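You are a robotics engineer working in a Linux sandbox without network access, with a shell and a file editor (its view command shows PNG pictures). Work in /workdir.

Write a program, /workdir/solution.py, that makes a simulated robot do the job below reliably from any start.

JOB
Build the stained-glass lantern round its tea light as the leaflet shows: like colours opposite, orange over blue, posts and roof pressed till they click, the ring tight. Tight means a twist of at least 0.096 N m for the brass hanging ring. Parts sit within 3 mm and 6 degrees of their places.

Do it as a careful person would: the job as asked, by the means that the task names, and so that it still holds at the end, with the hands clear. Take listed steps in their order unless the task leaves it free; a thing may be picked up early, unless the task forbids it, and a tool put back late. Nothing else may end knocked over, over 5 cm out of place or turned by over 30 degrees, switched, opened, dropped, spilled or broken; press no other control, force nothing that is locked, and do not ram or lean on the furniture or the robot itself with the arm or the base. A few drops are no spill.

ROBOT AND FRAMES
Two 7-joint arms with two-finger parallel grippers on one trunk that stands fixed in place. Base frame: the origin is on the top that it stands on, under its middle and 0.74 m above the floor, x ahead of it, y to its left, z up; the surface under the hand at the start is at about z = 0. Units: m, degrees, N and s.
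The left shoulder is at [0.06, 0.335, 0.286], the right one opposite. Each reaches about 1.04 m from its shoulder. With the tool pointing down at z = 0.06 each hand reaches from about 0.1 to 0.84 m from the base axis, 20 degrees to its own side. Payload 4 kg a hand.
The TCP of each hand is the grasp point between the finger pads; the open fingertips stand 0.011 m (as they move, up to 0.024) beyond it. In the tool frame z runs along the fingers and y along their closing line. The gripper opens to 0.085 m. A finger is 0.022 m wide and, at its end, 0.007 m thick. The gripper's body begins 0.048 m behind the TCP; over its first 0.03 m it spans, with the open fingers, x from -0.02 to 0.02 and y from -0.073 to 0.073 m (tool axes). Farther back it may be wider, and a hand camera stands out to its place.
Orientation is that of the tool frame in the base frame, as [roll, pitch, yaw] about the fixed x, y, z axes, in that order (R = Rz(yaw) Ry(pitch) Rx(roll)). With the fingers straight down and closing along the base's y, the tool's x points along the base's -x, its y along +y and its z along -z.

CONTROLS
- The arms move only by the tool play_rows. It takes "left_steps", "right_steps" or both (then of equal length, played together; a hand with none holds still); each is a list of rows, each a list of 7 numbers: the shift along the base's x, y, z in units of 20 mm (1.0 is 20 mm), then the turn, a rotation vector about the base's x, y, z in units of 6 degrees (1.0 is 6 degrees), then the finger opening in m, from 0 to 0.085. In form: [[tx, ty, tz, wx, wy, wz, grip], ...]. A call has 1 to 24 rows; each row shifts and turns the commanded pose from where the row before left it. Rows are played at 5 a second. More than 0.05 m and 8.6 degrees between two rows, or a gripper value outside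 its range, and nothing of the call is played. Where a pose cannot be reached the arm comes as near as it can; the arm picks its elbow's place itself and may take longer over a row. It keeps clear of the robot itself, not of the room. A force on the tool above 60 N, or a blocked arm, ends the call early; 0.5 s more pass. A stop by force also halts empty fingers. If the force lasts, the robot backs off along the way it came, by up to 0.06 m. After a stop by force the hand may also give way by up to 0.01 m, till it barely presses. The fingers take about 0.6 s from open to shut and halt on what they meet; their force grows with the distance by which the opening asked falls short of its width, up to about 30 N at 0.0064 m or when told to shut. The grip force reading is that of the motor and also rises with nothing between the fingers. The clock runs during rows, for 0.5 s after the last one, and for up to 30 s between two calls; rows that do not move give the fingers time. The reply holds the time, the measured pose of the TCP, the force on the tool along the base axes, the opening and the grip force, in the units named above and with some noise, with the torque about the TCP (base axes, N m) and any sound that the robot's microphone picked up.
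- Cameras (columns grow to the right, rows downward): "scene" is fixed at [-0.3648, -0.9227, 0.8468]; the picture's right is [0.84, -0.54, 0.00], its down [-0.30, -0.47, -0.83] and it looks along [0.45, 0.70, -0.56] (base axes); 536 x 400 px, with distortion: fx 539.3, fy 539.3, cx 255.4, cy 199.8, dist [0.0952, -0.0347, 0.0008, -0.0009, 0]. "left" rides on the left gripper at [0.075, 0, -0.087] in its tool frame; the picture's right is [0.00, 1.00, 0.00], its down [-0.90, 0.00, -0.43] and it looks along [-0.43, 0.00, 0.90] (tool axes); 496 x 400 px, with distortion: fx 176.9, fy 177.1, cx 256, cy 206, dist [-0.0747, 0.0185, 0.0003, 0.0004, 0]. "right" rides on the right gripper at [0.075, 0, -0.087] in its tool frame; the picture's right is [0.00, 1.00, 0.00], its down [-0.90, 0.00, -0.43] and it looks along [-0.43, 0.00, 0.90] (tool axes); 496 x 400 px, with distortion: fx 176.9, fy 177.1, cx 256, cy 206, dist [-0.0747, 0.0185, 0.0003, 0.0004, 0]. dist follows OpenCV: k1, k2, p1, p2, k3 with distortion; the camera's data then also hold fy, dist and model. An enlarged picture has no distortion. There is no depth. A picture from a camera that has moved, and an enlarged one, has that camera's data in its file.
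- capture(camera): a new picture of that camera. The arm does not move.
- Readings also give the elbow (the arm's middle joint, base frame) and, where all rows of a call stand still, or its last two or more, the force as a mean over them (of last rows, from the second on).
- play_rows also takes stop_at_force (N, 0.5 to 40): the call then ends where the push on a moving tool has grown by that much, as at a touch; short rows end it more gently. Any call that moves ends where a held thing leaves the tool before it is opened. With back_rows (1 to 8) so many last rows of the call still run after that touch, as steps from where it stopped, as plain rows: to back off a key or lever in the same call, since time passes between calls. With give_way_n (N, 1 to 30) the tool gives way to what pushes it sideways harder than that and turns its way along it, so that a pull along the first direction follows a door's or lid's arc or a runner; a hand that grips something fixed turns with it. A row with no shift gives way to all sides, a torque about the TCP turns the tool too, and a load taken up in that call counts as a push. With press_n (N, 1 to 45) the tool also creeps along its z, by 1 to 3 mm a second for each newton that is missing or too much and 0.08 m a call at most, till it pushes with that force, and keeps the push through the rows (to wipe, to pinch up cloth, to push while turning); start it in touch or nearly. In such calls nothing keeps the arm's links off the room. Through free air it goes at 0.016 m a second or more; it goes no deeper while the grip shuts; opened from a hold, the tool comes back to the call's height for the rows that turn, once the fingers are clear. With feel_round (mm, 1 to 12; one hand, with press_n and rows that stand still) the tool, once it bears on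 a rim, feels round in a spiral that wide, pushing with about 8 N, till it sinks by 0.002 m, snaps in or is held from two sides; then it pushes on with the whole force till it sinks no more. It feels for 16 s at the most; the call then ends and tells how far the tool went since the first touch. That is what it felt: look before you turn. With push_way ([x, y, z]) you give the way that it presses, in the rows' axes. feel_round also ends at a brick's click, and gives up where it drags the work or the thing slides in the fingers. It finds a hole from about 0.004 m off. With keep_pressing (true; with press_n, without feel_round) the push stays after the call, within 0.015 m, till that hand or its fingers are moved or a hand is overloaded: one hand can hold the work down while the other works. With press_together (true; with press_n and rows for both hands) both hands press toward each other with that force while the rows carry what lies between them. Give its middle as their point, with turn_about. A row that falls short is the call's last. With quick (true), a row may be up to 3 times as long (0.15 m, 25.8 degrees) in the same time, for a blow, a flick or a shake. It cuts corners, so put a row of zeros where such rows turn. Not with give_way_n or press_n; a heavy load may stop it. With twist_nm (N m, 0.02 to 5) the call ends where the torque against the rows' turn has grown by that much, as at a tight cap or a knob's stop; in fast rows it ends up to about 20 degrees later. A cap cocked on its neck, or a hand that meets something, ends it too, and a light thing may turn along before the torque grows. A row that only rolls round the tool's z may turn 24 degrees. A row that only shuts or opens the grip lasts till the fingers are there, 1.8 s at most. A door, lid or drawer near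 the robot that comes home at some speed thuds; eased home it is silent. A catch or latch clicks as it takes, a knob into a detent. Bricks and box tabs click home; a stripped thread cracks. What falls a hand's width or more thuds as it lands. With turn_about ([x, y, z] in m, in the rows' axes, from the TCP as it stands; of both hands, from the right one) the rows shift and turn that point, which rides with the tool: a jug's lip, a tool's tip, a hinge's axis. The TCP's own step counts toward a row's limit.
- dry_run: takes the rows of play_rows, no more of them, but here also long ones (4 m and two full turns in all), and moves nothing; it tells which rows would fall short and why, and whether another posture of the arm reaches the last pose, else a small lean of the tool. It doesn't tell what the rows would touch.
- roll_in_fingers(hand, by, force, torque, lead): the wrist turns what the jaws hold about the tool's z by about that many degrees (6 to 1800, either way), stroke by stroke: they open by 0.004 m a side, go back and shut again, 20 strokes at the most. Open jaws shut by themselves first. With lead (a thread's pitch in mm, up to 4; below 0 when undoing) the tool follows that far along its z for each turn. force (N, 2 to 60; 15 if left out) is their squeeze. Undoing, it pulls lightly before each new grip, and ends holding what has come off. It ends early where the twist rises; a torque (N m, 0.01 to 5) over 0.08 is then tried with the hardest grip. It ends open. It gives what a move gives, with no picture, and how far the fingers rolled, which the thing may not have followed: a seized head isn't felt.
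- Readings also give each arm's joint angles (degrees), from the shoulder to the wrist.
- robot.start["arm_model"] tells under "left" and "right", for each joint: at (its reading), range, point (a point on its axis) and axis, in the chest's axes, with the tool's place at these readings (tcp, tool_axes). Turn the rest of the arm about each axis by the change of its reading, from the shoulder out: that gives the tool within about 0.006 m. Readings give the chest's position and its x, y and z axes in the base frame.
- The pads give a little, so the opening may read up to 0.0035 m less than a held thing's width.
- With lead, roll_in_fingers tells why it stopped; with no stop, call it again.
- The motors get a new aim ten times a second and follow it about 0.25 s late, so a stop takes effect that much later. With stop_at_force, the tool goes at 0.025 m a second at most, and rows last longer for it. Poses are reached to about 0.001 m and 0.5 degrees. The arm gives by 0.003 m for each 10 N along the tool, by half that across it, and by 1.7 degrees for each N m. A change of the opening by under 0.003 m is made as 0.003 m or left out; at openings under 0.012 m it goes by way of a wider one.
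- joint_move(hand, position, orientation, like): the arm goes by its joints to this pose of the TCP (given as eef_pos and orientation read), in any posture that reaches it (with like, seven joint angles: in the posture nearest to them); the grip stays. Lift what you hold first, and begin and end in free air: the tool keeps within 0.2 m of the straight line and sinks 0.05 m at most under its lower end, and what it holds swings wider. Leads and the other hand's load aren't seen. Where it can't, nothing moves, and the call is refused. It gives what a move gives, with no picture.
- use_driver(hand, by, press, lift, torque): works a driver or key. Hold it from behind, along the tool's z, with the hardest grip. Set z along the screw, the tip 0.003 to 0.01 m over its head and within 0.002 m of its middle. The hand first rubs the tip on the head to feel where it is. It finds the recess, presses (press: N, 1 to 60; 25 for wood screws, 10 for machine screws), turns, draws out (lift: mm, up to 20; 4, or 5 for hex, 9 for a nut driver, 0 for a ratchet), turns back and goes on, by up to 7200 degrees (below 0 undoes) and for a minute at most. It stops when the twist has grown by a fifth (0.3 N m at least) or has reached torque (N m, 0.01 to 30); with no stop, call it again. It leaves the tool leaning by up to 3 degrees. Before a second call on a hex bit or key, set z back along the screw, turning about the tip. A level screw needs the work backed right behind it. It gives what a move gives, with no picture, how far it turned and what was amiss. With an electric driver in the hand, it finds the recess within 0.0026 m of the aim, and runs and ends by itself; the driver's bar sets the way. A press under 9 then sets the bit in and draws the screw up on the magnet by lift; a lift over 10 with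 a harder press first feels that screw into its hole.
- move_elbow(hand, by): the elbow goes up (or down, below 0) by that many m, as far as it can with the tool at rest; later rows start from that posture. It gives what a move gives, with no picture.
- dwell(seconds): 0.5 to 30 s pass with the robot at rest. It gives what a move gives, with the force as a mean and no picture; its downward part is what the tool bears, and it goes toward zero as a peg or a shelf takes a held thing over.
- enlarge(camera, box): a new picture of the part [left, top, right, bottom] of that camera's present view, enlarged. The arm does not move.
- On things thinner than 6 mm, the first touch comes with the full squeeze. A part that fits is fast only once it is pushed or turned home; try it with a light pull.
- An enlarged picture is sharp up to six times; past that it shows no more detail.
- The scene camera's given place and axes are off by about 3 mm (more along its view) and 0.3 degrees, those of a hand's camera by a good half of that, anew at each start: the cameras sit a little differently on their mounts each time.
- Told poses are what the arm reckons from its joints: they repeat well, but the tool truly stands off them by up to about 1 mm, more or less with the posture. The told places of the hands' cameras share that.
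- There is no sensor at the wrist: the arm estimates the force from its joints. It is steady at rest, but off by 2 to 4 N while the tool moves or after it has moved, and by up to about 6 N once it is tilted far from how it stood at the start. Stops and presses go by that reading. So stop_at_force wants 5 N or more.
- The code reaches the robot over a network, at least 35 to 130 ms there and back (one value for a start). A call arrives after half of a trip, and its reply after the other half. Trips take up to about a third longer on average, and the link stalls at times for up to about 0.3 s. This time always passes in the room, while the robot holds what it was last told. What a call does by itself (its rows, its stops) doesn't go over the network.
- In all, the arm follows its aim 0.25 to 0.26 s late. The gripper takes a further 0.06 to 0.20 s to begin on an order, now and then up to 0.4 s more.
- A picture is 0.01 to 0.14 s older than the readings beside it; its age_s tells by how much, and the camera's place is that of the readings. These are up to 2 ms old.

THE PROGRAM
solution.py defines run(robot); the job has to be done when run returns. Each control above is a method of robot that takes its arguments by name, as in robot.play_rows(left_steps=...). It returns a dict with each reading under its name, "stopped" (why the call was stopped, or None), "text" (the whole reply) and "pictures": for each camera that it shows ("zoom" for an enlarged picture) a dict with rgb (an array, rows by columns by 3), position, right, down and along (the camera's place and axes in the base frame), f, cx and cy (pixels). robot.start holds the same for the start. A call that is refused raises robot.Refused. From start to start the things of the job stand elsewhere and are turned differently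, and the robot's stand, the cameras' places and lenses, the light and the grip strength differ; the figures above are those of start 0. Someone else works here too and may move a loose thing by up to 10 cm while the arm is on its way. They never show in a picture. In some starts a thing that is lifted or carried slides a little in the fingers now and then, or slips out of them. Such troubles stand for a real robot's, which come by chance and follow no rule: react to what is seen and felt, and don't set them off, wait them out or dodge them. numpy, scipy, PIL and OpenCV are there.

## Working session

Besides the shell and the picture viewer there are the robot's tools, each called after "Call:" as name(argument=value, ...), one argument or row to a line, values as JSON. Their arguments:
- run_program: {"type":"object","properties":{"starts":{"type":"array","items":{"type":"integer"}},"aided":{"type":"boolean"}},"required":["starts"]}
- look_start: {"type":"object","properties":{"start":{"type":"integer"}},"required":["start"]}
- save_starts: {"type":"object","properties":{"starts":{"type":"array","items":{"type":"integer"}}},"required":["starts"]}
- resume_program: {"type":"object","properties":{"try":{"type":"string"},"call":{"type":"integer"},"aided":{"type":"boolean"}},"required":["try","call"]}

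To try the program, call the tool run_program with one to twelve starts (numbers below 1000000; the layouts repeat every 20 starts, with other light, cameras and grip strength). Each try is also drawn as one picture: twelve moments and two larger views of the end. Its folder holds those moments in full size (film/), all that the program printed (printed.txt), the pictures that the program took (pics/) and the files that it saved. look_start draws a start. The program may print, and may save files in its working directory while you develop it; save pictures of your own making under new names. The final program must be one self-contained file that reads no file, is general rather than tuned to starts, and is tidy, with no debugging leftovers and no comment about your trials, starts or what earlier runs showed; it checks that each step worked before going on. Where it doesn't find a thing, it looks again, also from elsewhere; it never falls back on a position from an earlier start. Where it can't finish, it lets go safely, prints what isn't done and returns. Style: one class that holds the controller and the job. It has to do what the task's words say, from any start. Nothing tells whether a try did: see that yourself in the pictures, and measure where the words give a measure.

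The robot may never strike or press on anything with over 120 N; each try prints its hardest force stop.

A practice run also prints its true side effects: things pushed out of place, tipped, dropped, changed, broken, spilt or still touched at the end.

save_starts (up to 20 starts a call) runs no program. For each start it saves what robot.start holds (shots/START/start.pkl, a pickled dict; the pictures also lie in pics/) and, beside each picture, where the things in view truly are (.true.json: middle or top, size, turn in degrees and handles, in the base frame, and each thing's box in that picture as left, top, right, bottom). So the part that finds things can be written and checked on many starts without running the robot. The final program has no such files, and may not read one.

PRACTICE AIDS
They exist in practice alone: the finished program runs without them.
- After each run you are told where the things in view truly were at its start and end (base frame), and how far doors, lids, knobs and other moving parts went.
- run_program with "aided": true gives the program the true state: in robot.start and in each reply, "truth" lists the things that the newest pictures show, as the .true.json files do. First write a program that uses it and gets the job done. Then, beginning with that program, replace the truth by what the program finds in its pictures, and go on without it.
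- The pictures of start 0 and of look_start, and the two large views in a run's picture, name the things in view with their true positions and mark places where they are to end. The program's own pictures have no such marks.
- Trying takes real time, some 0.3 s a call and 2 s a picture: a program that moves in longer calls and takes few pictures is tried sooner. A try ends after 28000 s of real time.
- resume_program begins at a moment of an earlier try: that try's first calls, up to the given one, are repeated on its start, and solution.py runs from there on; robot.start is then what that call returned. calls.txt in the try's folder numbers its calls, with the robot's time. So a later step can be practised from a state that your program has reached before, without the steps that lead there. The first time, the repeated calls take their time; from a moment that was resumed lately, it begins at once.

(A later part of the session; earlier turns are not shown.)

```bash
cd /workdir && ls -la . src dev runs | head -100 && sed -n 1,420p src/main.py
```

```text
.:
total 80
drwxr-xr-x  8 agent agent  4096 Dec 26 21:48 .
drwxr-xr-x 22 root  root   4096 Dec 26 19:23 ..
drwxr-xr-x  2 agent agent  4096 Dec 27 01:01 dev
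drwxr-xr-x  2 agent agent  4096 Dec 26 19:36 pics
drwxr-xr-x 33 agent agent  4096 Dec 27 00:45 runs
drwxr-xr-x 22 agent agent  4096 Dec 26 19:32 shots
-rw-r--r--  1 agent agent 45151 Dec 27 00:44 solution.py
drwxr-xr-x  2 agent agent  4096 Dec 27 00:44 src
drwxr-xr-x  3 agent agent  4096 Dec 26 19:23 start0

dev:
total 112
drwxr-xr-x 2 agent agent 4096 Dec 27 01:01 .
drwxr-xr-x 8 agent agent 4096 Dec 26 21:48 ..
-rw-r--r-- 1 agent agent 2919 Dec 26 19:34 base.py
-rw-r--r-- 1 agent agent 4164 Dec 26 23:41 debug.py
-rwxr-xr-x 1 agent agent  293 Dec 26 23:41 dig.sh
-rw-r--r-- 1 agent agent 1018 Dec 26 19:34 e1.py
-rw-r--r-- 1 agent agent 1560 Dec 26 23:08 e10.py
-rw-r--r-- 1 agent agent  932 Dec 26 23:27 e11.py
-rw-r--r-- 1 agent agent 2291 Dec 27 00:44 e12.py
-rw-r--r-- 1 agent agent 2390 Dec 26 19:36 e2.py
-rw-r--r-- 1 agent agent 2272 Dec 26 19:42 e3.py
-rw-r--r-- 1 agent agent 2016 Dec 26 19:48 e4.py
-rw-r--r-- 1 agent agent 4387 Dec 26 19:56 e5.py
-rw-r--r-- 1 agent agent 2975 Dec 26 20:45 e6.py
-rw-r--r-- 1 agent agent 3449 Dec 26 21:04 e7.py
-rw-r--r-- 1 agent agent 2669 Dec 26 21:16 e8.py
-rw-r--r-- 1 agent agent 1511 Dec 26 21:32 e9.py
-rw-r--r-- 1 agent agent 4207 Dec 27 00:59 est.py
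-rw-r--r-- 1 agent agent 3955 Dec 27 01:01 est2.py
-rw-r--r-- 1 agent agent 2316 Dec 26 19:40 geo.py
-rwxr-xr-x 1 agent agent  274 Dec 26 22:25 mk.sh
-rw-r--r-- 1 agent agent 2262 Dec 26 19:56 mot.py
-rw-r--r-- 1 agent agent  960 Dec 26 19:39 sheet.py
-rw-r--r-- 1 agent agent 2531 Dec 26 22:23 t.py
-rw-r--r-- 1 agent agent 3181 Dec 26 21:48 vt.py

runs:
total 188
drwxr-xr-x 33 agent agent  4096 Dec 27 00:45 .
drwxr-xr-x  8 agent agent  4096 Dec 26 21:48 ..
drwxr-xr-x  3 agent agent  4096 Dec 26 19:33 002_start1
drwxr-xr-x  4 agent agent  4096 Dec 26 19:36 003_start0
drwxr-xr-x  4 agent agent  4096 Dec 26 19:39 004_start0
drwxr-xr-x  4 agent agent  4096 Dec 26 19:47 005_start0
drwxr-xr-x  4 agent agent  4096 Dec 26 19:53 006_start0
drwxr-xr-x  4 agent agent  4096 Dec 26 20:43 007_start0
drwxr-xr-x  4 agent agent  4096 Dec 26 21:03 008_start0
drwxr-xr-x  4 agent agent  4096 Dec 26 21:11 009_start0
drwxr-xr-x  4 agent agent  4096 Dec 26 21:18 010_start101
drwxr-xr-x  4 agent agent  4096 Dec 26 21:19 010_start102
drwxr-xr-x  4 agent agent  4096 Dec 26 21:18 010_start103
drwxr-xr-x  4 agent agent  4096 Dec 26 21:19 010_start104
drwxr-xr-x  4 agent agent  4096 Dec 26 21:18 010_start105
drwxr-xr-x  4 agent agent  4096 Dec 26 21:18 010_start106
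drwxr-xr-x  4 agent agent  4096 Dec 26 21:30 011_start0
drwxr-xr-x  4 agent agent  4096 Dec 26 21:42 012_start0
drwxr-xr-x  4 agent agent  4096 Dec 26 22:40 013_start2
drwxr-xr-x  4 agent agent 12288 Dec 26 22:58 013_start3
drwxr-xr-x  4 agent agent 12288 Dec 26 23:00 013_start4
drwxr-xr-x  4 agent agent 12288 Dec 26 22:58 013_start5
drwxr-xr-x  4 agent agent  4096 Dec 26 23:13 014_start3
drwxr-xr-x  4 agent agent  4096 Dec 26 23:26 015_start0
drwxr-xr-x  4 agent agent  4096 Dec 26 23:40 016_start0
drwxr-xr-x  4 agent agent  4096 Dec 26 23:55 017_start2
drwxr-xr-x  4 agent agent 20480 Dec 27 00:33 017_start4
drwxr-xr-x  4 agent agent 12288 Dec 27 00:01 017_start6
drwxr-xr-x  4 agent agent 12288 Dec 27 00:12 017_start7
drwxr-xr-x  4 agent agent  4096 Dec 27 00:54 018_start3
drwxr-xr-x  4 agent agent  4096 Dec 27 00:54 018_start4
drwxr-xr-x  4 agent agent  4096 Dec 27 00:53 018_start5
drwxr-xr-x  4 agent agent  4096 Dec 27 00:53 018_start6

src:
total 144
drwxr-xr-x 2 agent agent  4096 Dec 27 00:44 .
drwxr-xr-x 8 agent agent  4096 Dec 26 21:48 ..
-rw-r--r-- 1 agent agent 54391 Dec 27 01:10 main.py
-rw-r--r-- 1 agent agent 32349 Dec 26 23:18 main_v1.py
-rw-r--r-- 1 agent agent 38696 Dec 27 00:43 main_v2.py
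-rw-r--r-- 1 agent agent  7686 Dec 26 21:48 vis.py
"""Builds the stained-glass lantern round its tea light.

Lengths are in mm and angles in degrees. A pose is (origin, axes). A part's origin is the middle
of its foot, with x along the part and away from the hand's camera; the lantern's origin is the
middle of its base's top.
"""
from collections import namedtuple
from itertools import combinations, product

import cv2
import numpy as np
from scipy.optimize import differential_evolution
from scipy.spatial.transform import Rotation

UP = np.array([0.0, 0.0, 1.0])
ALONG, ACROSS, HEIGHT, ROLL, TILT, YAW = range(6)


# ---------------------------------------------------------------- geometry

def spin(axis, degrees):
    return Rotation.from_euler(axis, degrees, degrees=True).as_matrix()


def upright(x, y, z, yaw=0.0):
    return np.array([x, y, z], float), spin('z', yaw)


def pointing_down(yaw, pitch):
    return spin('z', yaw) @ np.diag([-1.0, 1.0, -1.0]) @ spin('y', pitch)


def compose(outer, inner):
    return outer[0] + outer[1] @ inner[0], outer[1] @ inner[1]


def inverse(pose):
    return -pose[0] @ pose[1], pose[1].T


def moved(pose, change):
    """The pose shifted and turned in its own frame."""
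    return compose(pose, (change[:3], Rotation.from_rotvec(np.radians(change[3:])).as_matrix()))


def difference(start, end):
    """The shift and the rotation vector that lead from one pose to the other."""
    return end[0] - start[0], np.degrees(Rotation.from_matrix(end[1] @ start[1].T).as_rotvec())


def raised(pose, by):
    return pose[0] + by * UP, pose[1]


def backed(tool, by):
    """The tool's pose drawn back along its fingers."""
    return tool[0] - by * tool[1][:, 2], tool[1]


def turned(pose, degrees):
    return pose[0], spin('z', degrees) @ pose[1]


def at_height(pose, z):
    return raised(pose, z - pose[0][2])


def distance(a, b):
    return np.linalg.norm(a[0][:2] - b[0][:2])


def heading(pose):
    return np.degrees(np.arctan2(pose[1][1, 0], pose[1][0, 0]))


def unit(vector):
    return vector / (np.linalg.norm(vector) + 1e-9)


def wrap(degrees, period):
    return (degrees + period / 2) % period - period / 2


# ---------------------------------------------------------------- outlines: arrays of short straight pieces

def lines(*ends):
    pieces = []
    for a, b in np.array(ends, float):
        count = int(np.clip(np.linalg.norm(b - a) / 2, 3, 10))
        stops = a + np.linspace(0.12, 0.88, count + 1)[:, None] * (b - a)
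        pieces += zip(stops[:-1], stops[1:])
    return np.array(pieces)


def oblong(length, width, z):
    corners = [(i * length / 2, j * width / 2, z) for i, j in ((1, 1), (-1, 1), (-1, -1), (1, -1))]
    return lines(*zip(corners, corners[1:] + corners[:1]))


def arc(radius, z, start=0, end=360, count=36):
    angles = np.radians(np.linspace(start, end, count + 1))
    stops = np.stack([radius * np.cos(angles), radius * np.sin(angles), np.full_like(angles, z)], 1)
    return np.stack([stops[:-1], stops[1:]], 1)


def joined(*outlines):
    return np.concatenate(outlines)


def mirrored(edges):
    return joined(edges, edges * [1, -1, 1])


def repeated(edges, times):
    return joined(*(edges @ spin('z', 360 * i / times).T for i in range(times)))


def pane_edges(height):
    corners = lines(*(((x, -1.55, z), (x, 1.55, z)) for x, z in ((-38, 0), (-38, height), (38, height))))
    return joined(corners, corners, mirrored(lines(((-38, 1.55, height), (38, 1.55, height)),
                                                   ((-38, 1.55, 0), (-38, 1.55, height)))))


def boxes(*blocks):
    """The edges of blocks given as (half sizes, middle), and for each piece the way out of its block."""
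    pieces, outward = [], []
    for half, middle in blocks:
        for a, b in combinations(np.array(list(product((-1, 1), repeat=3))), 2):
            if (a != b).sum() == 1:
                count = int(np.ceil(np.linalg.norm((a - b) * half) / 10))
                stops = np.linspace(a, b, count + 1) * half + middle
                pieces += zip(stops[:-1], stops[1:])
                outward += [(a + b) / 2] * count
    return np.array(pieces), np.array(outward)


# ---------------------------------------------------------------- pictures

def develop(picture, camera):
    """A picture with its camera and the maps that the searches work on."""
    rgb = picture['rgb'].astype(np.float32)
    log = np.log(cv2.GaussianBlur(rgb, (0, 0), 0.8) + 8)
    grey = rgb.mean(2)
    planes = np.dstack([grey, rgb[..., 0] - rgb[..., 1], rgb[..., 2] - rgb[..., 1]])
    planes = cv2.GaussianBlur(planes, (0, 0), 0.8)
    level = cv2.GaussianBlur(grey, (0, 0), 5) + 15
    gu, gv = (cv2.Sobel(planes, cv2.CV_32F, *way) / (8 * level[..., None]) for way in ((1, 0), (0, 1)))
    return {'camera': camera, 'f': picture['f'], 'centre': np.array([picture['cx'], picture['cy']]),
            'tint': np.dstack([log[..., 0] - log[..., 1], log[..., 2] - log[..., 1], log.mean(2)]),
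            'planes': planes, 'slopes': np.dstack([(gu * gu).sum(2), (gu * gv).sum(2), (gv * gv).sum(2)])}


def project(view, points):
    local = (points - view['camera'][0]) @ view['camera'][1]
    return view['centre'] + view['f'] * local[..., :2] / local[..., 2:]


def on_level(view, pixels, z):
    eye, axes = view['camera']
    rays = (pixels - view['centre']) / view['f'] @ axes.T[:2] + axes.T[2]
    return eye + rays * (z - eye[2]) / rays[..., 2:]


def sample(image, pixels):
    """The image at the nearest pixels; zero outside it."""
    u, v = np.rint(pixels[..., 0]).astype(int), np.rint(pixels[..., 1]).astype(int)
    inside = (u >= 0) & (u < image.shape[1]) & (v >= 0) & (v < image.shape[0])
    return image[v * inside, u * inside] * inside[..., None]


def support(view, pixels, normals):
    """From -1 to 1: how clearly the picture has an edge at these pixels that faces these ways."""
    s = sample(view['slopes'], pixels)
    nu, nv = normals[..., 0], normals[..., 1]
    across = np.maximum(s[..., 0] * nu * nu + 2 * s[..., 1] * nu * nv + s[..., 2] * nv * nv, 0)
    a, b = np.sqrt(across), np.sqrt(np.maximum(s[..., 0] + s[..., 2] - across, 0))
    return (a - b) / (a + b + 0.03)


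def drawn(view, edges, pose):
    """Middles, normals and halves of an outline's pieces in the picture."""
    ends = project(view, pose[0] + edges @ pose[1].T)
    halves = (ends[:, 1] - ends[:, 0]) / 2
    normals = halves[:, ::-1] * [1, -1] / (np.linalg.norm(halves, axis=1, keepdims=True) + 1e-9)
    return ends.mean(1), normals, halves


def rates(view, edges, pose, ways):
    """How the pieces move in the picture with each way in which the pose may change."""
    here = drawn(view, edges, pose)[0]
    return np.stack([(drawn(view, edges, moved(pose, np.eye(6)[w] * 1e-3))[0] - here) / 1e-3 for w in ways], -1)


def search(view, edges, pose, spans):
    """The pose within the spans at which the picture best supports the outline."""
    speed = dict(zip(spans, np.linalg.norm(rates(view, edges, pose, spans), axis=1).max(0)))
    grids = {w: np.linspace(-span, span, 2 * int(np.ceil(span * speed[w] / 1.6)) + 1) for w, span in spans.items()}
    slides = [w for w in spans if w < ROLL]
    shifts = np.stack(np.meshgrid(*(grids[w] for w in slides)), -1).reshape(-1, len(slides))
    remoteness = ((shifts / [spans[w] for w in slides]) ** 2).sum(1)
    turning = max(ROLL, *spans)
    best = (-np.inf, pose)
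    for angle in grids.get(turning, [0.0]):
        trial = moved(pose, np.eye(6)[turning] * angle)
        middles, normals, _ = drawn(view, edges, trial)
        pixels = middles + np.einsum('nkw,gw->gnk', rates(view, edges, trial, slides), shifts)
        score = support(view, pixels, normals).mean(1) - 0.02 * (remoteness + (angle / spans.get(turning, 1)) ** 2)
        if score.max() > best[0]:
            best = (score.max(), moved(trial, shifts[score.argmax()] @ np.eye(6)[slides]))
    return best[1]


def settle(view, edges, pose, spans):
    """Draws the outline onto the picture's edges to a fraction of a pixel; gives the pose and its support."""
    steps = np.arange(-3.5, 3.6, 0.5)
    done = np.zeros(len(spans))
    stiffness = np.diag([(0.5 / span) ** 2 for span in spans.values()])
    for width in (2.0, 1.5, 1.2, 1.2):
        middles, normals, halves = drawn(view, edges, pose)
        grid = middles[:, None] + steps[:, None] * normals[:, None]
        profile = sum(cv2.remap(view['planes'], (grid + t * halves[:, None]).astype(np.float32), None,
                                cv2.INTER_LINEAR, borderMode=cv2.BORDER_REPLICATE) for t in (-0.7, 0, 0.7))
        slope = np.linalg.norm(profile[:, 2:] - profile[:, :-2], axis=2)
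        peak = np.clip((slope * np.exp(-(steps[1:-1] / width) ** 2 / 4)).argmax(1), 1, slope.shape[1] - 2)
        a, b, c = (slope[np.arange(len(peak)), peak + i] for i in (-1, 0, 1))
        miss = steps[1:-1][peak] + 0.5 * np.clip((c - a) / np.maximum(2 * (2 * b - a - c), 1e-6), -2, 2)
        trust = np.maximum(support(view, middles + miss[:, None] * normals, normals), 0) ** 2
        gain = np.einsum('nkw,nk->nw', rates(view, edges, pose, spans), normals)
        step = np.zeros(len(spans))
        for _ in range(4):
            weight = trust / (1 + ((miss - gain @ step) / (0.5 * width)) ** 2)
            step = np.linalg.solve(gain.T @ (gain * weight[:, None]) + stiffness,
                                   gain.T @ (weight * miss) - stiffness @ done)
        done += step
        pose = moved(pose, step @ np.eye(6)[list(spans)])
    return pose, support(view, *drawn(view, edges, pose)[:2]).mean()


def fit(view, edges, pose, spans):
    return settle(view, edges, search(view, edges, pose, spans), spans)


def coloured(view, colour):
    """Where the picture has this colour; its tints count from that of the wood."""
    red, blue, light = np.moveaxis(view['tint'], 2, 0)
    return {'wood': (abs(red - 0.04) < 0.14) & (abs(blue) < 0.13),
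            'copper': (red > 0.17) & (blue < -0.03) & (blue > -1.3 * red),
            'yellow': (blue < -0.25) & (blue < -1.2 * red) & (red > -0.05),
            'red': (red > 0.45) & (blue > -0.3 * red),
            'green': (red < -0.35) & (blue < 0.1),
            'blue': (blue > 0.45) & (blue - red > 0.8),
            'white': (light > 0.15) & (blue - red > 0.15),
            'grey': (light < -0.35) & (blue > 0.05) & (0.15 < blue - red) & (blue - red < 0.8)}[colour]


def masked(view, colour, hidden):
    """One where the picture has this colour, but not over the hull of the hidden points."""
    mask = coloured(view, colour).astype(np.uint8)
    if hidden is not None:
        cv2.fillConvexPoly(mask, cv2.convexHull(project(view, hidden).astype(np.int32)), 0)
    return cv2.morphologyEx(mask, cv2.MORPH_CLOSE, np.ones((3, 3)))


def patches(view, mask):
    """The rims of those patches of the mask that lie on wood."""
    wood = coloured(view, 'wood')
    for rim in cv2.findContours(mask, cv2.RETR_EXTERNAL, cv2.CHAIN_APPROX_NONE)[0]:
        if len(rim) > 25:
            around = cv2.drawContours(np.zeros_like(mask), [rim], 0, 1, 16) > mask
            if wood[around].mean() > 0.3:
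                yield rim[:, 0]


def likeness(views, body, places, axes, gap):
    """For many poses of a body: how far its silhouettes have edges, with its colour inside them and not outside."""
    pieces, outward = body
    points = joined(pieces[:, 0], pieces[:, 1], pieces.mean(1) - gap * outward, pieces.mean(1) + gap * outward)
    points = places[:, None] + points @ axes.transpose(0, 2, 1)
    total = 0
    for view in views:
        a, b, inner, outer = np.split(project(view, points), 4, 1)
        length = np.linalg.norm(b - a, axis=2) + 1e-9
        on_silhouette = np.sign(np.einsum('ni,nij->nj', view['camera'][0] - places, axes)) @ outward.T == 0
        score = (support(view, (a + b) / 2, (b - a)[..., ::-1] * [1, -1] / length[..., None])
                 + (sample(view['mask'], inner) - 0.6 * sample(view['mask'], outer))[..., 0])
        total = total + np.average(score, 1, length * on_silhouette + 1e-9)
    return total / len(views)


def blurred(view, by):
    """The view with its edges and its mask spread out by about so many mm."""
    sigma = by * view['f'] / view['camera'][0][2]
    return {**view, 'slopes': cv2.GaussianBlur(view['slopes'], (0, 0), sigma),
            'mask': cv2.GaussianBlur(view['mask'].astype(np.float32), (0, 0), sigma)[..., None]}


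def match(views, body, seeds, chance):
    """The pose of a body's middle that suits the masked views best, however it lies, and its likeness.

    Random poses at the seeds climb by ever smaller steps while the worst of them drop out."""
    half = np.abs(body[0]).max((0, 1))
    reach = np.sqrt(half @ half - half ** 2)

    def varied(places, axes, changes):
        return places + changes[:, :3] * [1, 1, 2], axes @ Rotation.from_rotvec(changes[:, 3:] / reach).as_matrix()

    places, axes = seeds, Rotation.from_quat(chance.normal(size=(len(seeds), 4))).as_matrix()
    for count, step in ((300, 2.5), (120, 1.8), (40, 1.2), (15, 0.7)):
        soft = [blurred(view, step) for view in views]
        scores = likeness(soft, body, places, axes, 1 + step)
        best = np.argsort(-scores)[:count]
        places, axes, scores = places[best], axes[best], scores[best]
        for _ in range(50):
            new_places, new_axes = varied(places, axes, chance.normal(0, step, (len(places), 6)))
            new_scores = likeness(soft, body, new_places, new_axes, 1 + step)
            won = new_scores > scores
            places[won], axes[won], scores[won] = new_places[won], new_axes[won], new_scores[won]
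    place, axes = places[scores.argmax()], axes[scores.argmax()]
    soft = [blurred(view, 0.4) for view in views]
    polish = differential_evolution(lambda changes: -likeness(soft, body, *varied(place, axes, changes.T), 1.2),
                                    [(-4, 4)] * 6, x0=np.zeros(6), maxiter=60, tol=0, seed=0, polish=False,
                                    updating='deferred', vectorized=True)
    place, axes = varied(place, axes, polish.x[None])
    return (place[0], axes[0]), -polish.fun


# ---------------------------------------------------------------- the kit

PITCH = 42
BASE_HEIGHT = 14
POST_TOP = 104
ROOF_SEAT = 98.4
CORNERS = [(PITCH, PITCH), (PITCH, -PITCH), (-PITCH, PITCH), (-PITCH, -PITCH)]

SOCKET = oblong(8.9, 8.9, 0)
CROSS = repeated(mirrored(lines(((7.9, 2.17, 0), (7.9, 7.9, 0)), ((7.9, 2.17, 0), (3.3, 2.17, 0)),
                                ((3.3, 0, 0), (3.3, 2.17, 0)))), 4)
BASE_EDGES = joined(oblong(106, 106, 0), *(SOCKET + (x, y, 0) for x, y in CORNERS))
POST_TOPS = joined(*(CROSS + (x, y, POST_TOP) for x, y in CORNERS))
NEAR_POST_TOPS = POST_TOPS[POST_TOPS[:, 0, 0] < 0]
POST_EDGES = joined(CROSS + (0, 0, 112), mirrored(lines(
    ((-7.9, 7.9, 8), (-7.9, 7.9, 112)), ((-7.9, 2.17, 8), (-7.9, 2.17, 112)), ((-7.9, 2.17, 8), (-7.9, 7.9, 8)))))
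BAR_EDGES = repeated(mirrored(lines(((0, 3.52, 10), (32, 3.52, 10)), ((32.9, 1.47, 6), (38.3, 1.47, 6)),
                                    *2 * [((38.3, 0, 6), (38.3, 1.47, 6)), ((32.9, 2.1, 10), (32.9, 3.4, 10))])), 2)
ROOF_EDGES = joined(oblong(112, 112, 7.7), arc(12.9, 53.7, count=30), arc(3.2, 62, count=12))
LOOP_EDGES = mirrored(arc(12.5, 2.05, 10, 190, 14) @ spin('x', 90).T + (0, 0, 26.5))
RING_EDGES = joined(LOOP_EDGES, mirrored(joined(arc(10.4, 12, 25, 160, 10), arc(10.4, 0, 115, 160, 4))))
PAD_OPENING = 30
PAD_EDGES = mirrored(lines(((-6, 14.9, 23.6), (7, 14.9, 23.6)), ((11, 21.6, 21), (11, 21.6, -11)),
                           ((10.2, 15.4, 22.1), (10.2, 21.3, 22.1)), ((11, 16.6, 19), (11, 16.6, -12)),
                           ((11, 16.4, -13.15), (11, 21.4, -13.15))))

POST_BODY = boxes(((7.9, 7.9, 52), (0, 0, 4)), ((4, 4, 4), (0, 0, -52)))
BAR_BODY = boxes(((32.9, 3.6, 5), 0), *(((2.6, 1.5, 1), (x, 0, 0)) for x in (-35.5, 35.5)))

# colour, length, width, level: its patch seen from above, and how high over its foot that lies;
# period: the turn after which it looks the same; rest: its foot above the board; top: its height;
# tips: where the fingertips take it (along, up); pitch: the hand's lean; opening, held: the gap before and on it;
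# entry, seat: its foot above the base as it enters its place and as it comes to rest there;
# body: its shape round its middle, for parts that don't stay upright when they fall.
Part = namedtuple('Part', 'name colour length width level period rest top edges tips pitch opening held '
                          'entry seat body', defaults=[None])
BASE = Part('base', 'copper', (95, 130), (95, 125), 0, 90, BASE_HEIGHT, 0, BASE_EDGES, (45, 0), 18, 30, 0, 0, 0)
TEA_LIGHT = Part('tea light', 'white', (28, 44), (28, 44), 15, 0, 0, 16, arc(17.35, 15), (0, 7), 0, 55, 38, 5, 0)
POST = Part('post', 'copper', (12, 170), (12, 50), 112, 90, 2, 112, POST_EDGES, (-5, 70), 18, 32, 16,
            0, -7, POST_BODY)
BLUE = Part('blue pane', 'blue', (65, 100), (2, 42), 38, 180, 0, 60, pane_edges(60), (-5, 30), 10.5, 16, 3,
            104, 0, boxes(((38, 1.5, 30), 0)))
GREEN = BLUE._replace(name='green pane', colour='green')
BAR = Part('glazing bar', 'grey', (55, 88), (3, 18), 6, 180, 8, 10, BAR_EDGES, (-4, -1.5), 20.5, 18, 7.3,
           100, 56, BAR_BODY)
RED = Part('red pane', 'red', (62, 100), (2, 30), 26, 180, 0, 40, pane_edges(40), (-5.5, 15), 20, 16, 3,
           104, 62, boxes(((38, 1.5, 20), 0)))
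ORANGE = RED._replace(name='orange pane', colour='yellow')
ROOF = Part('roof', 'copper', (100, 140), (95, 130), 8, 90, 0, 62, ROOF_EDGES, (0, 38), 0, 45, 26, 104, 99.5)
RING = Part('ring', 'yellow', (20, 45), (16, 32), 14, 180, 0, 41, RING_EDGES, (0, 5), 0, 45, 21, 160.3, 158.7)

# The leaflet's steps: each part with its place on the base and whether it lies across the base's x.
FAR_AND_NEAR = [(PITCH, 0, True), (-PITCH, 0, True)]
LEFT_AND_RIGHT = [(0, -PITCH, False), (0, PITCH, False)]
STEPS = [(part, *place) for part, places in (
    (TEA_LIGHT, [(0, 0, False)]), (POST, [(x, y, False) for x, y in CORNERS]),
    (BLUE, FAR_AND_NEAR), (GREEN, LEFT_AND_RIGHT), (BAR, FAR_AND_NEAR + LEFT_AND_RIGHT),
    (ORANGE, FAR_AND_NEAR), (RED, LEFT_AND_RIGHT), (ROOF, [(0, 0, False)]), (RING, [(0, 0, True)])) for place in places]

HOVER = 22
NUDGES = [(0, 0), (0.7, 0), (-0.7, 0), (0, 0.7), (0, -0.7)]
CLEAR = 0.3
THREAD_PITCH = 1.0
RING_STEP = 45
RING_LEAD = 25


def screwed(pose, degrees):
    """The pose turned clockwise and lowered as the ring's thread would lower it."""
    return raised(turned(pose, -degrees), -THREAD_PITCH * degrees / 360)


# ---------------------------------------------------------------- the hands

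SIDES = {'left': 1, 'right': -1}
FINGERTIPS = 24
WRIST = 310
SHOULDER = np.array([60, 335, 286])
HAND_HULL = joined(boxes(((20, 73, 15), (0, 0, -63)), ((45, 45, 70), (0, 0, -150)),
                         ((20, 25, 15), (75, 0, -90)))[0][::3, 0])
VIEWPOINTS = [(330, 220, 400), (270, 150, 420), (300, 330, 420), (350, 110, 440)]
HANDOVER = upright(350, 40, 220)

# middle: the point between the pads; proper: whether the other hand can then take the part as from its rack.
Grasp = namedtuple('Grasp', 'cost hand middle axes width proper')


def within_reach(pose):
    return 110 < pose[0][0] < 450 and abs(pose[0][1]) < 530


def distinct(spots, apart):
    """Of spots given as (cost, pose): the poses within reach, the cheapest first, none of them twice."""
    poses = [pose for _, pose in sorted(spots, key=lambda spot: spot[0]) if within_reach(pose)]
```

```bash
cd /workdir && sed -n 420,800p src/main.py
```

```text
    poses = [pose for _, pose in sorted(spots, key=lambda spot: spot[0]) if within_reach(pose)]
    return [pose for i, pose in enumerate(poses) if all(distance(pose, other) > apart for other in poses[:i])]


def finger_reach(opening):
    """How far the fingertips stand beyond the TCP."""
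    return FINGERTIPS - 56.9 + np.sqrt(57.2 ** 2 - (opening / 2 - 5.8) ** 2)


def grip_on(part):
    """The tool's pose in the frame of a part that it holds as planned."""
    axes = pointing_down(0, part.pitch)
    return np.array([part.tips[0], 0, part.tips[1]]) - FINGERTIPS * axes[:, 2], axes


def side_height(part):
    """How high over its foot a part is taken from the side."""
    return 25 if part is POST else part.top / 2


def grasps(part, pose):
    """Ways to take a fallen part, whose middle has this pose, between the jaws."""
    middle, frame = pose
    half = np.abs(part.body[0]).max((0, 1))
    if np.median(half) < 10:
        length = frame[:, half.argmax()]
        up = unit(UP - length[2] * length)
        frame = np.array([np.cross(up, length), up, length] if part is POST else [length, up, np.cross(length, up)]).T
    for axis, flip in product(np.flatnonzero((half < 40) & (abs(frame[2]) < 0.72)), (1, -1)):
        closing = flip * frame[:, axis]
        down = unit(closing[2] * closing - UP)
        plumb = np.array([np.cross(closing, down), closing, down]).T
        square = np.degrees(np.arctan(frame[:, 1] @ plumb[:, 0] / (frame[:, 1] @ down))) if axis != 1 else 0
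        offsets = [np.zeros(3)] + [side * 0.55 * half[i] * np.eye(3)[i]
                                   for i in range(3) if i != axis and half[i] > 15 for side in (1, -1)]
        rolls = (0, -15, 15) if half[axis] < 10 else (0,)
        for offset, lean, roll in product(offsets, (square, *range(-45, 46, 15)), rolls):
            axes = plumb @ spin('y', lean) @ spin('x', roll)
            inward = frame.T @ axes[:, 2]
            if axes[2, 2] > -0.68 or abs(inward) @ half + inward @ offset > 50:
                continue
            proper = (axis == 0 and lean == square and not roll and axes[:, 0] @ frame[:, 2] * (part is POST) <= 0
                      and abs(offset[2] + part.top / 2 - side_height(part)) < 2)
            cost = (np.degrees(np.arccos(-axes[2, 2])) / 30 + abs(closing[2]) * 3 + abs(lean - square) / 40
                    + abs(roll) / 15 + np.linalg.norm(offset) / 40 - (frame @ offset)[2] / 12 - 1.5 * proper)
            place = middle + frame @ offset
            for hand, side in SIDES.items():
                stretch = np.linalg.norm(place - (WRIST + 12) * axes[:, 2] - SHOULDER * [1, side, 1])
                if 262 < stretch < 720 and abs(wrap(side * (heading((0, axes)) + 180) - 25, 360)) < 125:
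                    yield Grasp(cost + max(stretch - 520, 0) / 100, hand, place, axes, 2 * half[axis], proper)


class LanternBuilder:
    def __init__(self, robot):
        self.robot = robot
        self.reading = robot.start
        self.aim = {hand: self.tool(hand) for hand in SIDES}
        self.grip = {hand: PAD_OPENING for hand in SIDES}
        self.lens = {hand: robot.start['pictures'][hand] for hand in SIDES}
        self.mount = {}
        for hand, lens in self.lens.items():
            camera = 1000 * np.array(lens['position']), np.array([lens[k] for k in ('right', 'down', 'along')]).T
            self.mount[hand] = compose(inverse(self.tool(hand)), camera)
        self.hand = None
        self.part = self.hold = self.clarity = None
        self.lantern = None
        self.board = 15.0
        self.ceiling = POST_TOP + 55.0
        self.surveys, self.spots, self.wood = [], {}, {}
        self.chance = np.random.default_rng(0)
        self.clicks = self.catches = 0
        self.done = 0

    # ------------------------------------------------------------ readings and moves

    def call(self, control, **arguments):
        """Calls a control, keeps its readings and counts the catches that snap in or pop out."""
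        reply = getattr(self.robot, control)(**arguments)
        heard = str(reply.get('heard'))
        self.clicks += heard.count('snap') - heard.count('pop')
        self.reading = {**self.reading, **reply}
        return reply

    def tool(self, hand=None):
        hand = hand or self.hand
        return 1000 * np.array(self.reading[hand + '_eef_pos']), spin('xyz', self.reading[hand + '_orientation'])

    def load(self):
        """Where the held part is."""
        return compose(self.tool(), inverse(self.hold))

    def gap(self):
        return 1000 * self.reading[self.hand + '_opening']

    def lost(self):
        """Whether the part that should be in the hand is not."""
        return bool(self.part) and abs(self.gap() - self.part.held) > 2.0

    def rows_to(self, goal, step, turn):
        shift, twist = difference(self.aim[self.hand], goal)
        count = int(max(1, np.ceil(np.linalg.norm(shift) / step), np.ceil(np.linalg.norm(twist) / turn)))
        self.aim[self.hand] = goal
        return [[*map(float, shift / count / 20), *map(float, twist / count / 6), self.grip[self.hand] / 1000]] * count

    def move(self, *goals, step=40.0, turn=8.0, trim=0.6, **options):
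        """Takes the tool through the poses; False if it was stopped. It stays put once it has lost its part.

        The share `trim` of what it then misses is made up in the next move: for free air only."""
        if self.lost():
            return False
        way = unit(goals[-1][0] - self.aim[self.hand][0])
        rows = [row for goal in goals for row in self.rows_to(goal, step, turn)]
        for first in range(0, len(rows), 24):
            if self.call('play_rows', **{self.hand + '_steps': rows[first:first + 24]}, **options)['stopped']:
                on_the_way = goals[-1][0] + (self.tool()[0] - goals[-1][0]) @ way * way, goals[-1][1]
                self.aim[self.hand] = on_the_way if 'stop_at_force' in options else self.tool()
                return False
        shift, twist = difference(goals[-1], self.tool())
        if trim and np.linalg.norm(shift) > 3:
            trim = 1.0
        self.aim[self.hand] = (goals[-1][0] + trim * shift,
                               Rotation.from_rotvec(np.radians(trim * twist)).as_matrix() @ goals[-1][1])
        return True

    def set_grip(self, opening):
        self.grip[self.hand] = opening
        self.move(self.aim[self.hand], trim=0)

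    def fly(self, goal):
        """Goes up, across above the kit and down again; False if it didn't get there."""
        start = self.aim[self.hand]
        level = max(goal[0][2], self.ceiling + (self.hold[0][2] if self.part else FINGERTIPS))
        way = [at_height(start, level)] * 2 * int(start[0][2] < level - 10) + [at_height(goal, level)] * 2
        way = way * int(distance(start, goal) > 15) + [goal] * 2
        return self.move(*way) and np.linalg.norm(self.tool()[0] - goal[0]) < 10

    def wound_up(self):
        """Whether the upper arm has tipped over backwards, a posture that soon runs into the joints' ends."""
        return self.reading[self.hand + '_joint angles'][1] < 0

    def park(self):
        """Takes the hand aside, and there brings a wound-up arm back to its first posture."""
        hand = self.hand
        aside = np.array([360.0, 320 * SIDES[hand], 310]), pointing_down(0, 0)
        if (not self.fly(aside) or self.wound_up()) and not self.lost():
            self.call('joint_move', hand=hand, position=(aside[0] / 1000).tolist(),
                      orientation=Rotation.from_matrix(aside[1]).as_euler('xyz', degrees=True).tolist(),
                      like=self.robot.start[hand + '_joint angles'])
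            self.aim[hand] = self.tool()

    def travel(self, goal):
        """Flies to the goal, by way of the parking place if the arm's posture is a poor one."""
        if self.fly(goal) and (self.part or not self.wound_up()):
            return
        self.park()
        if not self.fly(goal) and not self.lost():
            raise RuntimeError(f'the {self.hand} hand was held up on its way')

    def use(self, hand):
        """Makes this the working hand, with the other one out of its way."""
        if self.hand not in (hand, None):
            self.park()
        self.hand = hand

    def press(self, limit):
        """Pushes straight down, harder and harder, till it clicks or the limit is reached, and eases off."""
        clicks = self.clicks
        for _ in range(14):
            self.move(raised(self.aim[self.hand], -1.3), trim=0)
            if self.clicks > clicks or self.reading[self.hand + '_wrist_force'][2] > limit:
                break
        self.ease_off()

    def ease_off(self):
        self.move(at_height(self.aim[self.hand], self.tool()[0][2]), trim=0)

    def prod(self, spot, limit):
        """Presses on a spot with the shut fingertips; gives the height at which they came to rest."""
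        self.grip[self.hand] = 0
        touch = spot[0] + FINGERTIPS * UP, pointing_down(heading(spot), 0)
        self.travel(raised(touch, 8))
        self.move(raised(touch, -3), step=2, trim=0, stop_at_force=8)
        self.press(limit)
        height = self.aim[self.hand][0][2] - FINGERTIPS
        self.move(raised(touch, 10), trim=0)
        return height

    # ------------------------------------------------------------ seeing

    def picture(self, box):
        """An enlarged picture. A hand's first one is of the whole bench, so its middling tint is the wood's."""
        picture = self.call('enlarge', camera=self.hand, box=[int(edge) for edge in box])['pictures']['zoom']
        view = develop(picture, compose(self.tool(), self.mount[self.hand]))
        if self.hand not in self.wood:
            self.wood[self.hand] = np.median(view['tint'][:len(view['tint']) * 2 // 3], (0, 1))
        return {**view, 'tint': view['tint'] - self.wood[self.hand]}

    def close_up(self, edges, pose, slack):
        """A picture of where an outline should be, with some room round it."""
        lens = self.lens[self.hand]
        size = np.array(lens['rgb'].shape[1::-1])
        whole = {'camera': compose(self.tool(), self.mount[self.hand]), 'f': lens['f'],
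                 'centre': np.array([lens['cx'], lens['cy']])}
        pixels = joined(*(drawn(whole, edges + (i * slack, i * slack, 0), pose)[0] for i in (-1, 1)))
        low, high = np.clip([pixels.min(0), pixels.max(0)], 0, size)
        half = (size - 1) / 2 * np.clip(((high - low) / size).max(), 1 / 6, 1)
        middle = np.clip((low + high) / 2, half, size - 1 - half)
        return self.picture([*(middle - half), *(middle + half)])

    def measure(self, edges, pose, spans):
        """Takes a close picture of where an outline should be and fits it; None if it isn't there."""
        found, clarity = fit(self.close_up(edges, pose, spans[ACROSS] + 6), edges, pose, spans)
        return found if clarity > CLEAR else None

    def camera_at(self, place, axes):
        return place - axes @ self.mount[self.hand][0], axes

    def shift_camera(self, by):
        self.mount[self.hand] = self.mount[self.hand][0] + by, self.mount[self.hand][1]

    def calibrate(self):
        """Corrects the camera's place on its mount by where it sees the finger pads."""
        for _ in range(3):
            seen = self.measure(PAD_EDGES, self.tool(), {ALONG: 4, ACROSS: 4, HEIGHT: 6})
            if seen:
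                self.shift_camera(-compose(inverse(self.tool()), seen)[0])
                return
            self.travel(raised(self.aim[self.hand], 30))
        raise RuntimeError(f'the {self.hand} camera does not show the fingers')

    def feel_base(self, guess):
        """Measures the base and touches it; the height felt settles how far the camera is from the pads."""
        base = self.inspect(BASE, guess)
        if not base:
            raise RuntimeError(f'the {self.hand} camera does not show the base')
        to_pads = PAD_EDGES.mean((0, 1)) - self.mount[self.hand][0]
        way = self.tool()[1] @ to_pads
        share = (self.prod(compose(base, upright(38, 0, 0)), 8) - base[0][2]) / way[2]
        self.shift_camera(share * to_pads)
        return base[0] + share * way, base[1]

    def both_hands(self):
        """Makes each hand the working one in turn."""
        for hand in sorted(SIDES, key=lambda name: name != self.hand):
            self.use(hand)
            yield hand

    def survey(self, x, y, z):
        """Each hand takes a picture of its half of the bench."""
        first = not self.surveys
        self.surveys, self.spots = [], {}
        for hand in self.both_hands():
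            self.grip[hand] = PAD_OPENING
            self.travel(self.camera_at(np.array([x, y * SIDES[hand], z], float), pointing_down(0, 25)))
            lens = self.lens[hand]
            self.surveys.append(self.picture(np.tile([lens['cx'], lens['cy']], 2)
                                             + lens['f'] * np.array([-0.85, -0.82, 0.85, 0.54])))
            if first:
                self.calibrate()

    def lantern_hull(self):
        if not self.lantern:
            return None
        top = POST_TOP + 5 if self.catches else 0
        box = [(1.4 * x, 1.4 * y, z) for x, y in CORNERS for z in (-BASE_HEIGHT, top)]
        return self.lantern[0] + box @ self.lantern[1].T

    def blobs(self, part, z):
        """The rims, laid on this level, of the survey's patches in the part's colour, each with its view."""
        for view in self.surveys:
            for rim in patches(view, masked(view, part.colour, self.lantern_hull())):
                yield view, on_level(view, rim, z)[:, :2].astype(np.float32)

    def likely_spots(self, part):
        """Rough poses of what looks like this part in the survey, the least slanted sights first."""
        foot = self.board + part.rest
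        spots = []
        for view, rim in self.blobs(part, foot + part.level):
            middle, sides, angle = cv2.minAreaRect(rim)
            if not (part.length[0] < max(sides) < part.length[1] and part.width[0] < min(sides) < part.width[1]):
                continue
            poses = [upright(*middle, foot, angle + 90 * (sides[1] > sides[0]))]
            if part is POST:
                poses = [upright(*point, foot, heading(self.lantern)) for point in rim[::12]]
            if part.colour == 'copper':
                fits = [fit(view, part.edges, pose, {ALONG: 9, ACROSS: 9}) for pose in poses]
                poses = [pose for pose, clarity in fits if clarity > CLEAR]
            spots += [(distance(pose, view['camera']), pose) for pose in poses]
        return distinct(spots, 25)

    def inspect(self, part, pose):
        """Brings the hand down over a part in two stages and measures it at each; None if it isn't there."""
        self.grip[self.hand] = part.opening
        easy = 20 * SIDES[self.hand]
        slim = np.abs(part.edges[..., :2]).max() < 15
        low = pose[0][2] + max(part.top + 15, 70 * (part is BASE))
        for slack, turn, tips in ((12, part.period / 2 if slim else 6, max(self.ceiling, low + 10)),
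                                  (4, 8 if slim else 2, low)):
            pose = upright(*pose[0], easy + wrap(heading(pose) - easy, part.period) if part.period else 0)
            self.travel(at_height(compose(pose, grip_on(part)), tips + FINGERTIPS))
            spans = {ALONG: slack, ACROSS: slack, HEIGHT: slack / 2 * (part is BASE), YAW: turn * bool(part.period)}
            pose = self.measure(part.edges, pose, {way: span for way, span in spans.items() if span})
            if not pose:
                return None
        return pose

    def use_nearer(self, pose):
        self.use('left' if pose[0][1] > (self.lantern[0][1] if self.lantern else 0) else 'right')

    def find(self, part):
        """Leaves a hand just over such a part and gives its pose; None if the survey shows none that stands."""
        if part.name not in self.spots:
            self.spots[part.name] = self.likely_spots(part)
        while self.spots[part.name]:
            spot = self.spots[part.name].pop(0)
            self.use_nearer(spot)
            pose = self.inspect(part, spot)
            if pose:
                return pose
        return None

    def find_fallen(self, part):
        """The pose of the middle of such a part, however it lies, from three close views; None if there is none."""
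        level = self.board + 15
        face = 4 * np.sort(np.abs(part.body[0]).max((0, 1)))[1:].prod()
        spots = [(abs(np.log(cv2.contourArea(rim) / face + 1e-3)), upright(*cv2.minAreaRect(rim)[0], level))
                 for _, rim in self.blobs(part, level)]
        for spot in distinct([spot for spot in spots if spot[0] < 2.4], 50)[:3]:
            self.use_nearer(spot)
            self.grip[self.hand] = 85
            views, seeds = [], []
            for offset in ((10, 75), (70, 0), (10, -75)):
                place = np.minimum(spot[0] + (*offset, 250), (340, np.inf, np.inf))
                self.travel(self.camera_at(place, pointing_down(0, 10)))
                view = self.close_up(oblong(170, 200, 0), spot, 0)
                views.append({**view, 'mask': masked(view, part.colour, self.lantern_hull())})
                pixels = np.argwhere(views[-1]['mask'])[:, ::-1]
                pixels = pixels[np.linalg.norm(on_level(view, pixels, level) - spot[0], axis=1) < 75]
                if len(pixels):
                    heights = self.chance.uniform(self.board - 15, self.board + 55, (5000, 1))
                    seeds.append(on_level(view, self.chance.choice(pixels, 5000), heights))
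            if seeds:
                pose, score = match(views, part.body, joined(*seeds), self.chance)
                if score > 0.9:
                    return pose
        return None

    def clear_spot(self):
        """The plainest stretch of wood in the survey that is handy for both arms and apart from the lantern."""
        places = np.array([(x, y, self.board) for x in range(290, 351, 6) for y in range(-220, 221, 10)])
        places = places[np.linalg.norm(places - self.lantern[0], axis=1) > 150]
        disc = joined(*(arc(radius, 0)[:, 0] for radius in range(8, 57, 4)))
        plain = [coloured(view, 'wood') & (view['slopes'][..., ::2].sum(2) < 0.025 ** 2) for view in self.surveys]
        shares = [sample(mask[..., None], project(view, places[:, None] + disc)).mean((1, 2))
                  for view, mask in zip(self.surveys, plain)]
        return places[(np.max(shares, 0) - abs(places[:, 1]) / 1e4).argmax()]

    def check_hold(self):
        """Measures where the part sits between the fingers, at the height that it is thought to have."""
        edges, load = self.part.edges, self.load()
        seen, self.clarity = fit(self.close_up(edges, load, 9), edges, load, {ALONG: 4, ACROSS: 1.5})
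        if self.clarity > CLEAR:
            self.hold = compose(inverse(seen), self.tool())

    def check_slide(self):
        """Looks whether the part has slid in the fingers and allows for it; False if it can't be made out."""
        edges, load = self.part.edges, self.load()
        view = self.close_up(edges, load, 12)
        seen, clarity = fit(view, edges, load, {ACROSS: 1.5})
        slid, slid_clarity = fit(view, edges, raised(load, -11), {ACROSS: 1.5, HEIGHT: 15})
        if abs(load[0][2] - slid[0][2]) > 1.2 and slid_clarity > clarity + 0.04:
            seen, clarity = slid, slid_clarity
            if self.part is BAR:
                seen, clarity = settle(view, edges, slid, {ALONG: 2, ACROSS: 1.5, HEIGHT: 4, TILT: 8})
        if clarity > CLEAR:
            self.hold = compose(inverse(seen), self.tool())
        return clarity > max(CLEAR, 0.6 * self.clarity)

    def sight(self, x, y, yaw, rise):
        """With the camera straight over the part's place, measures the lantern there; False if it isn't seen."""
        part = self.part
```

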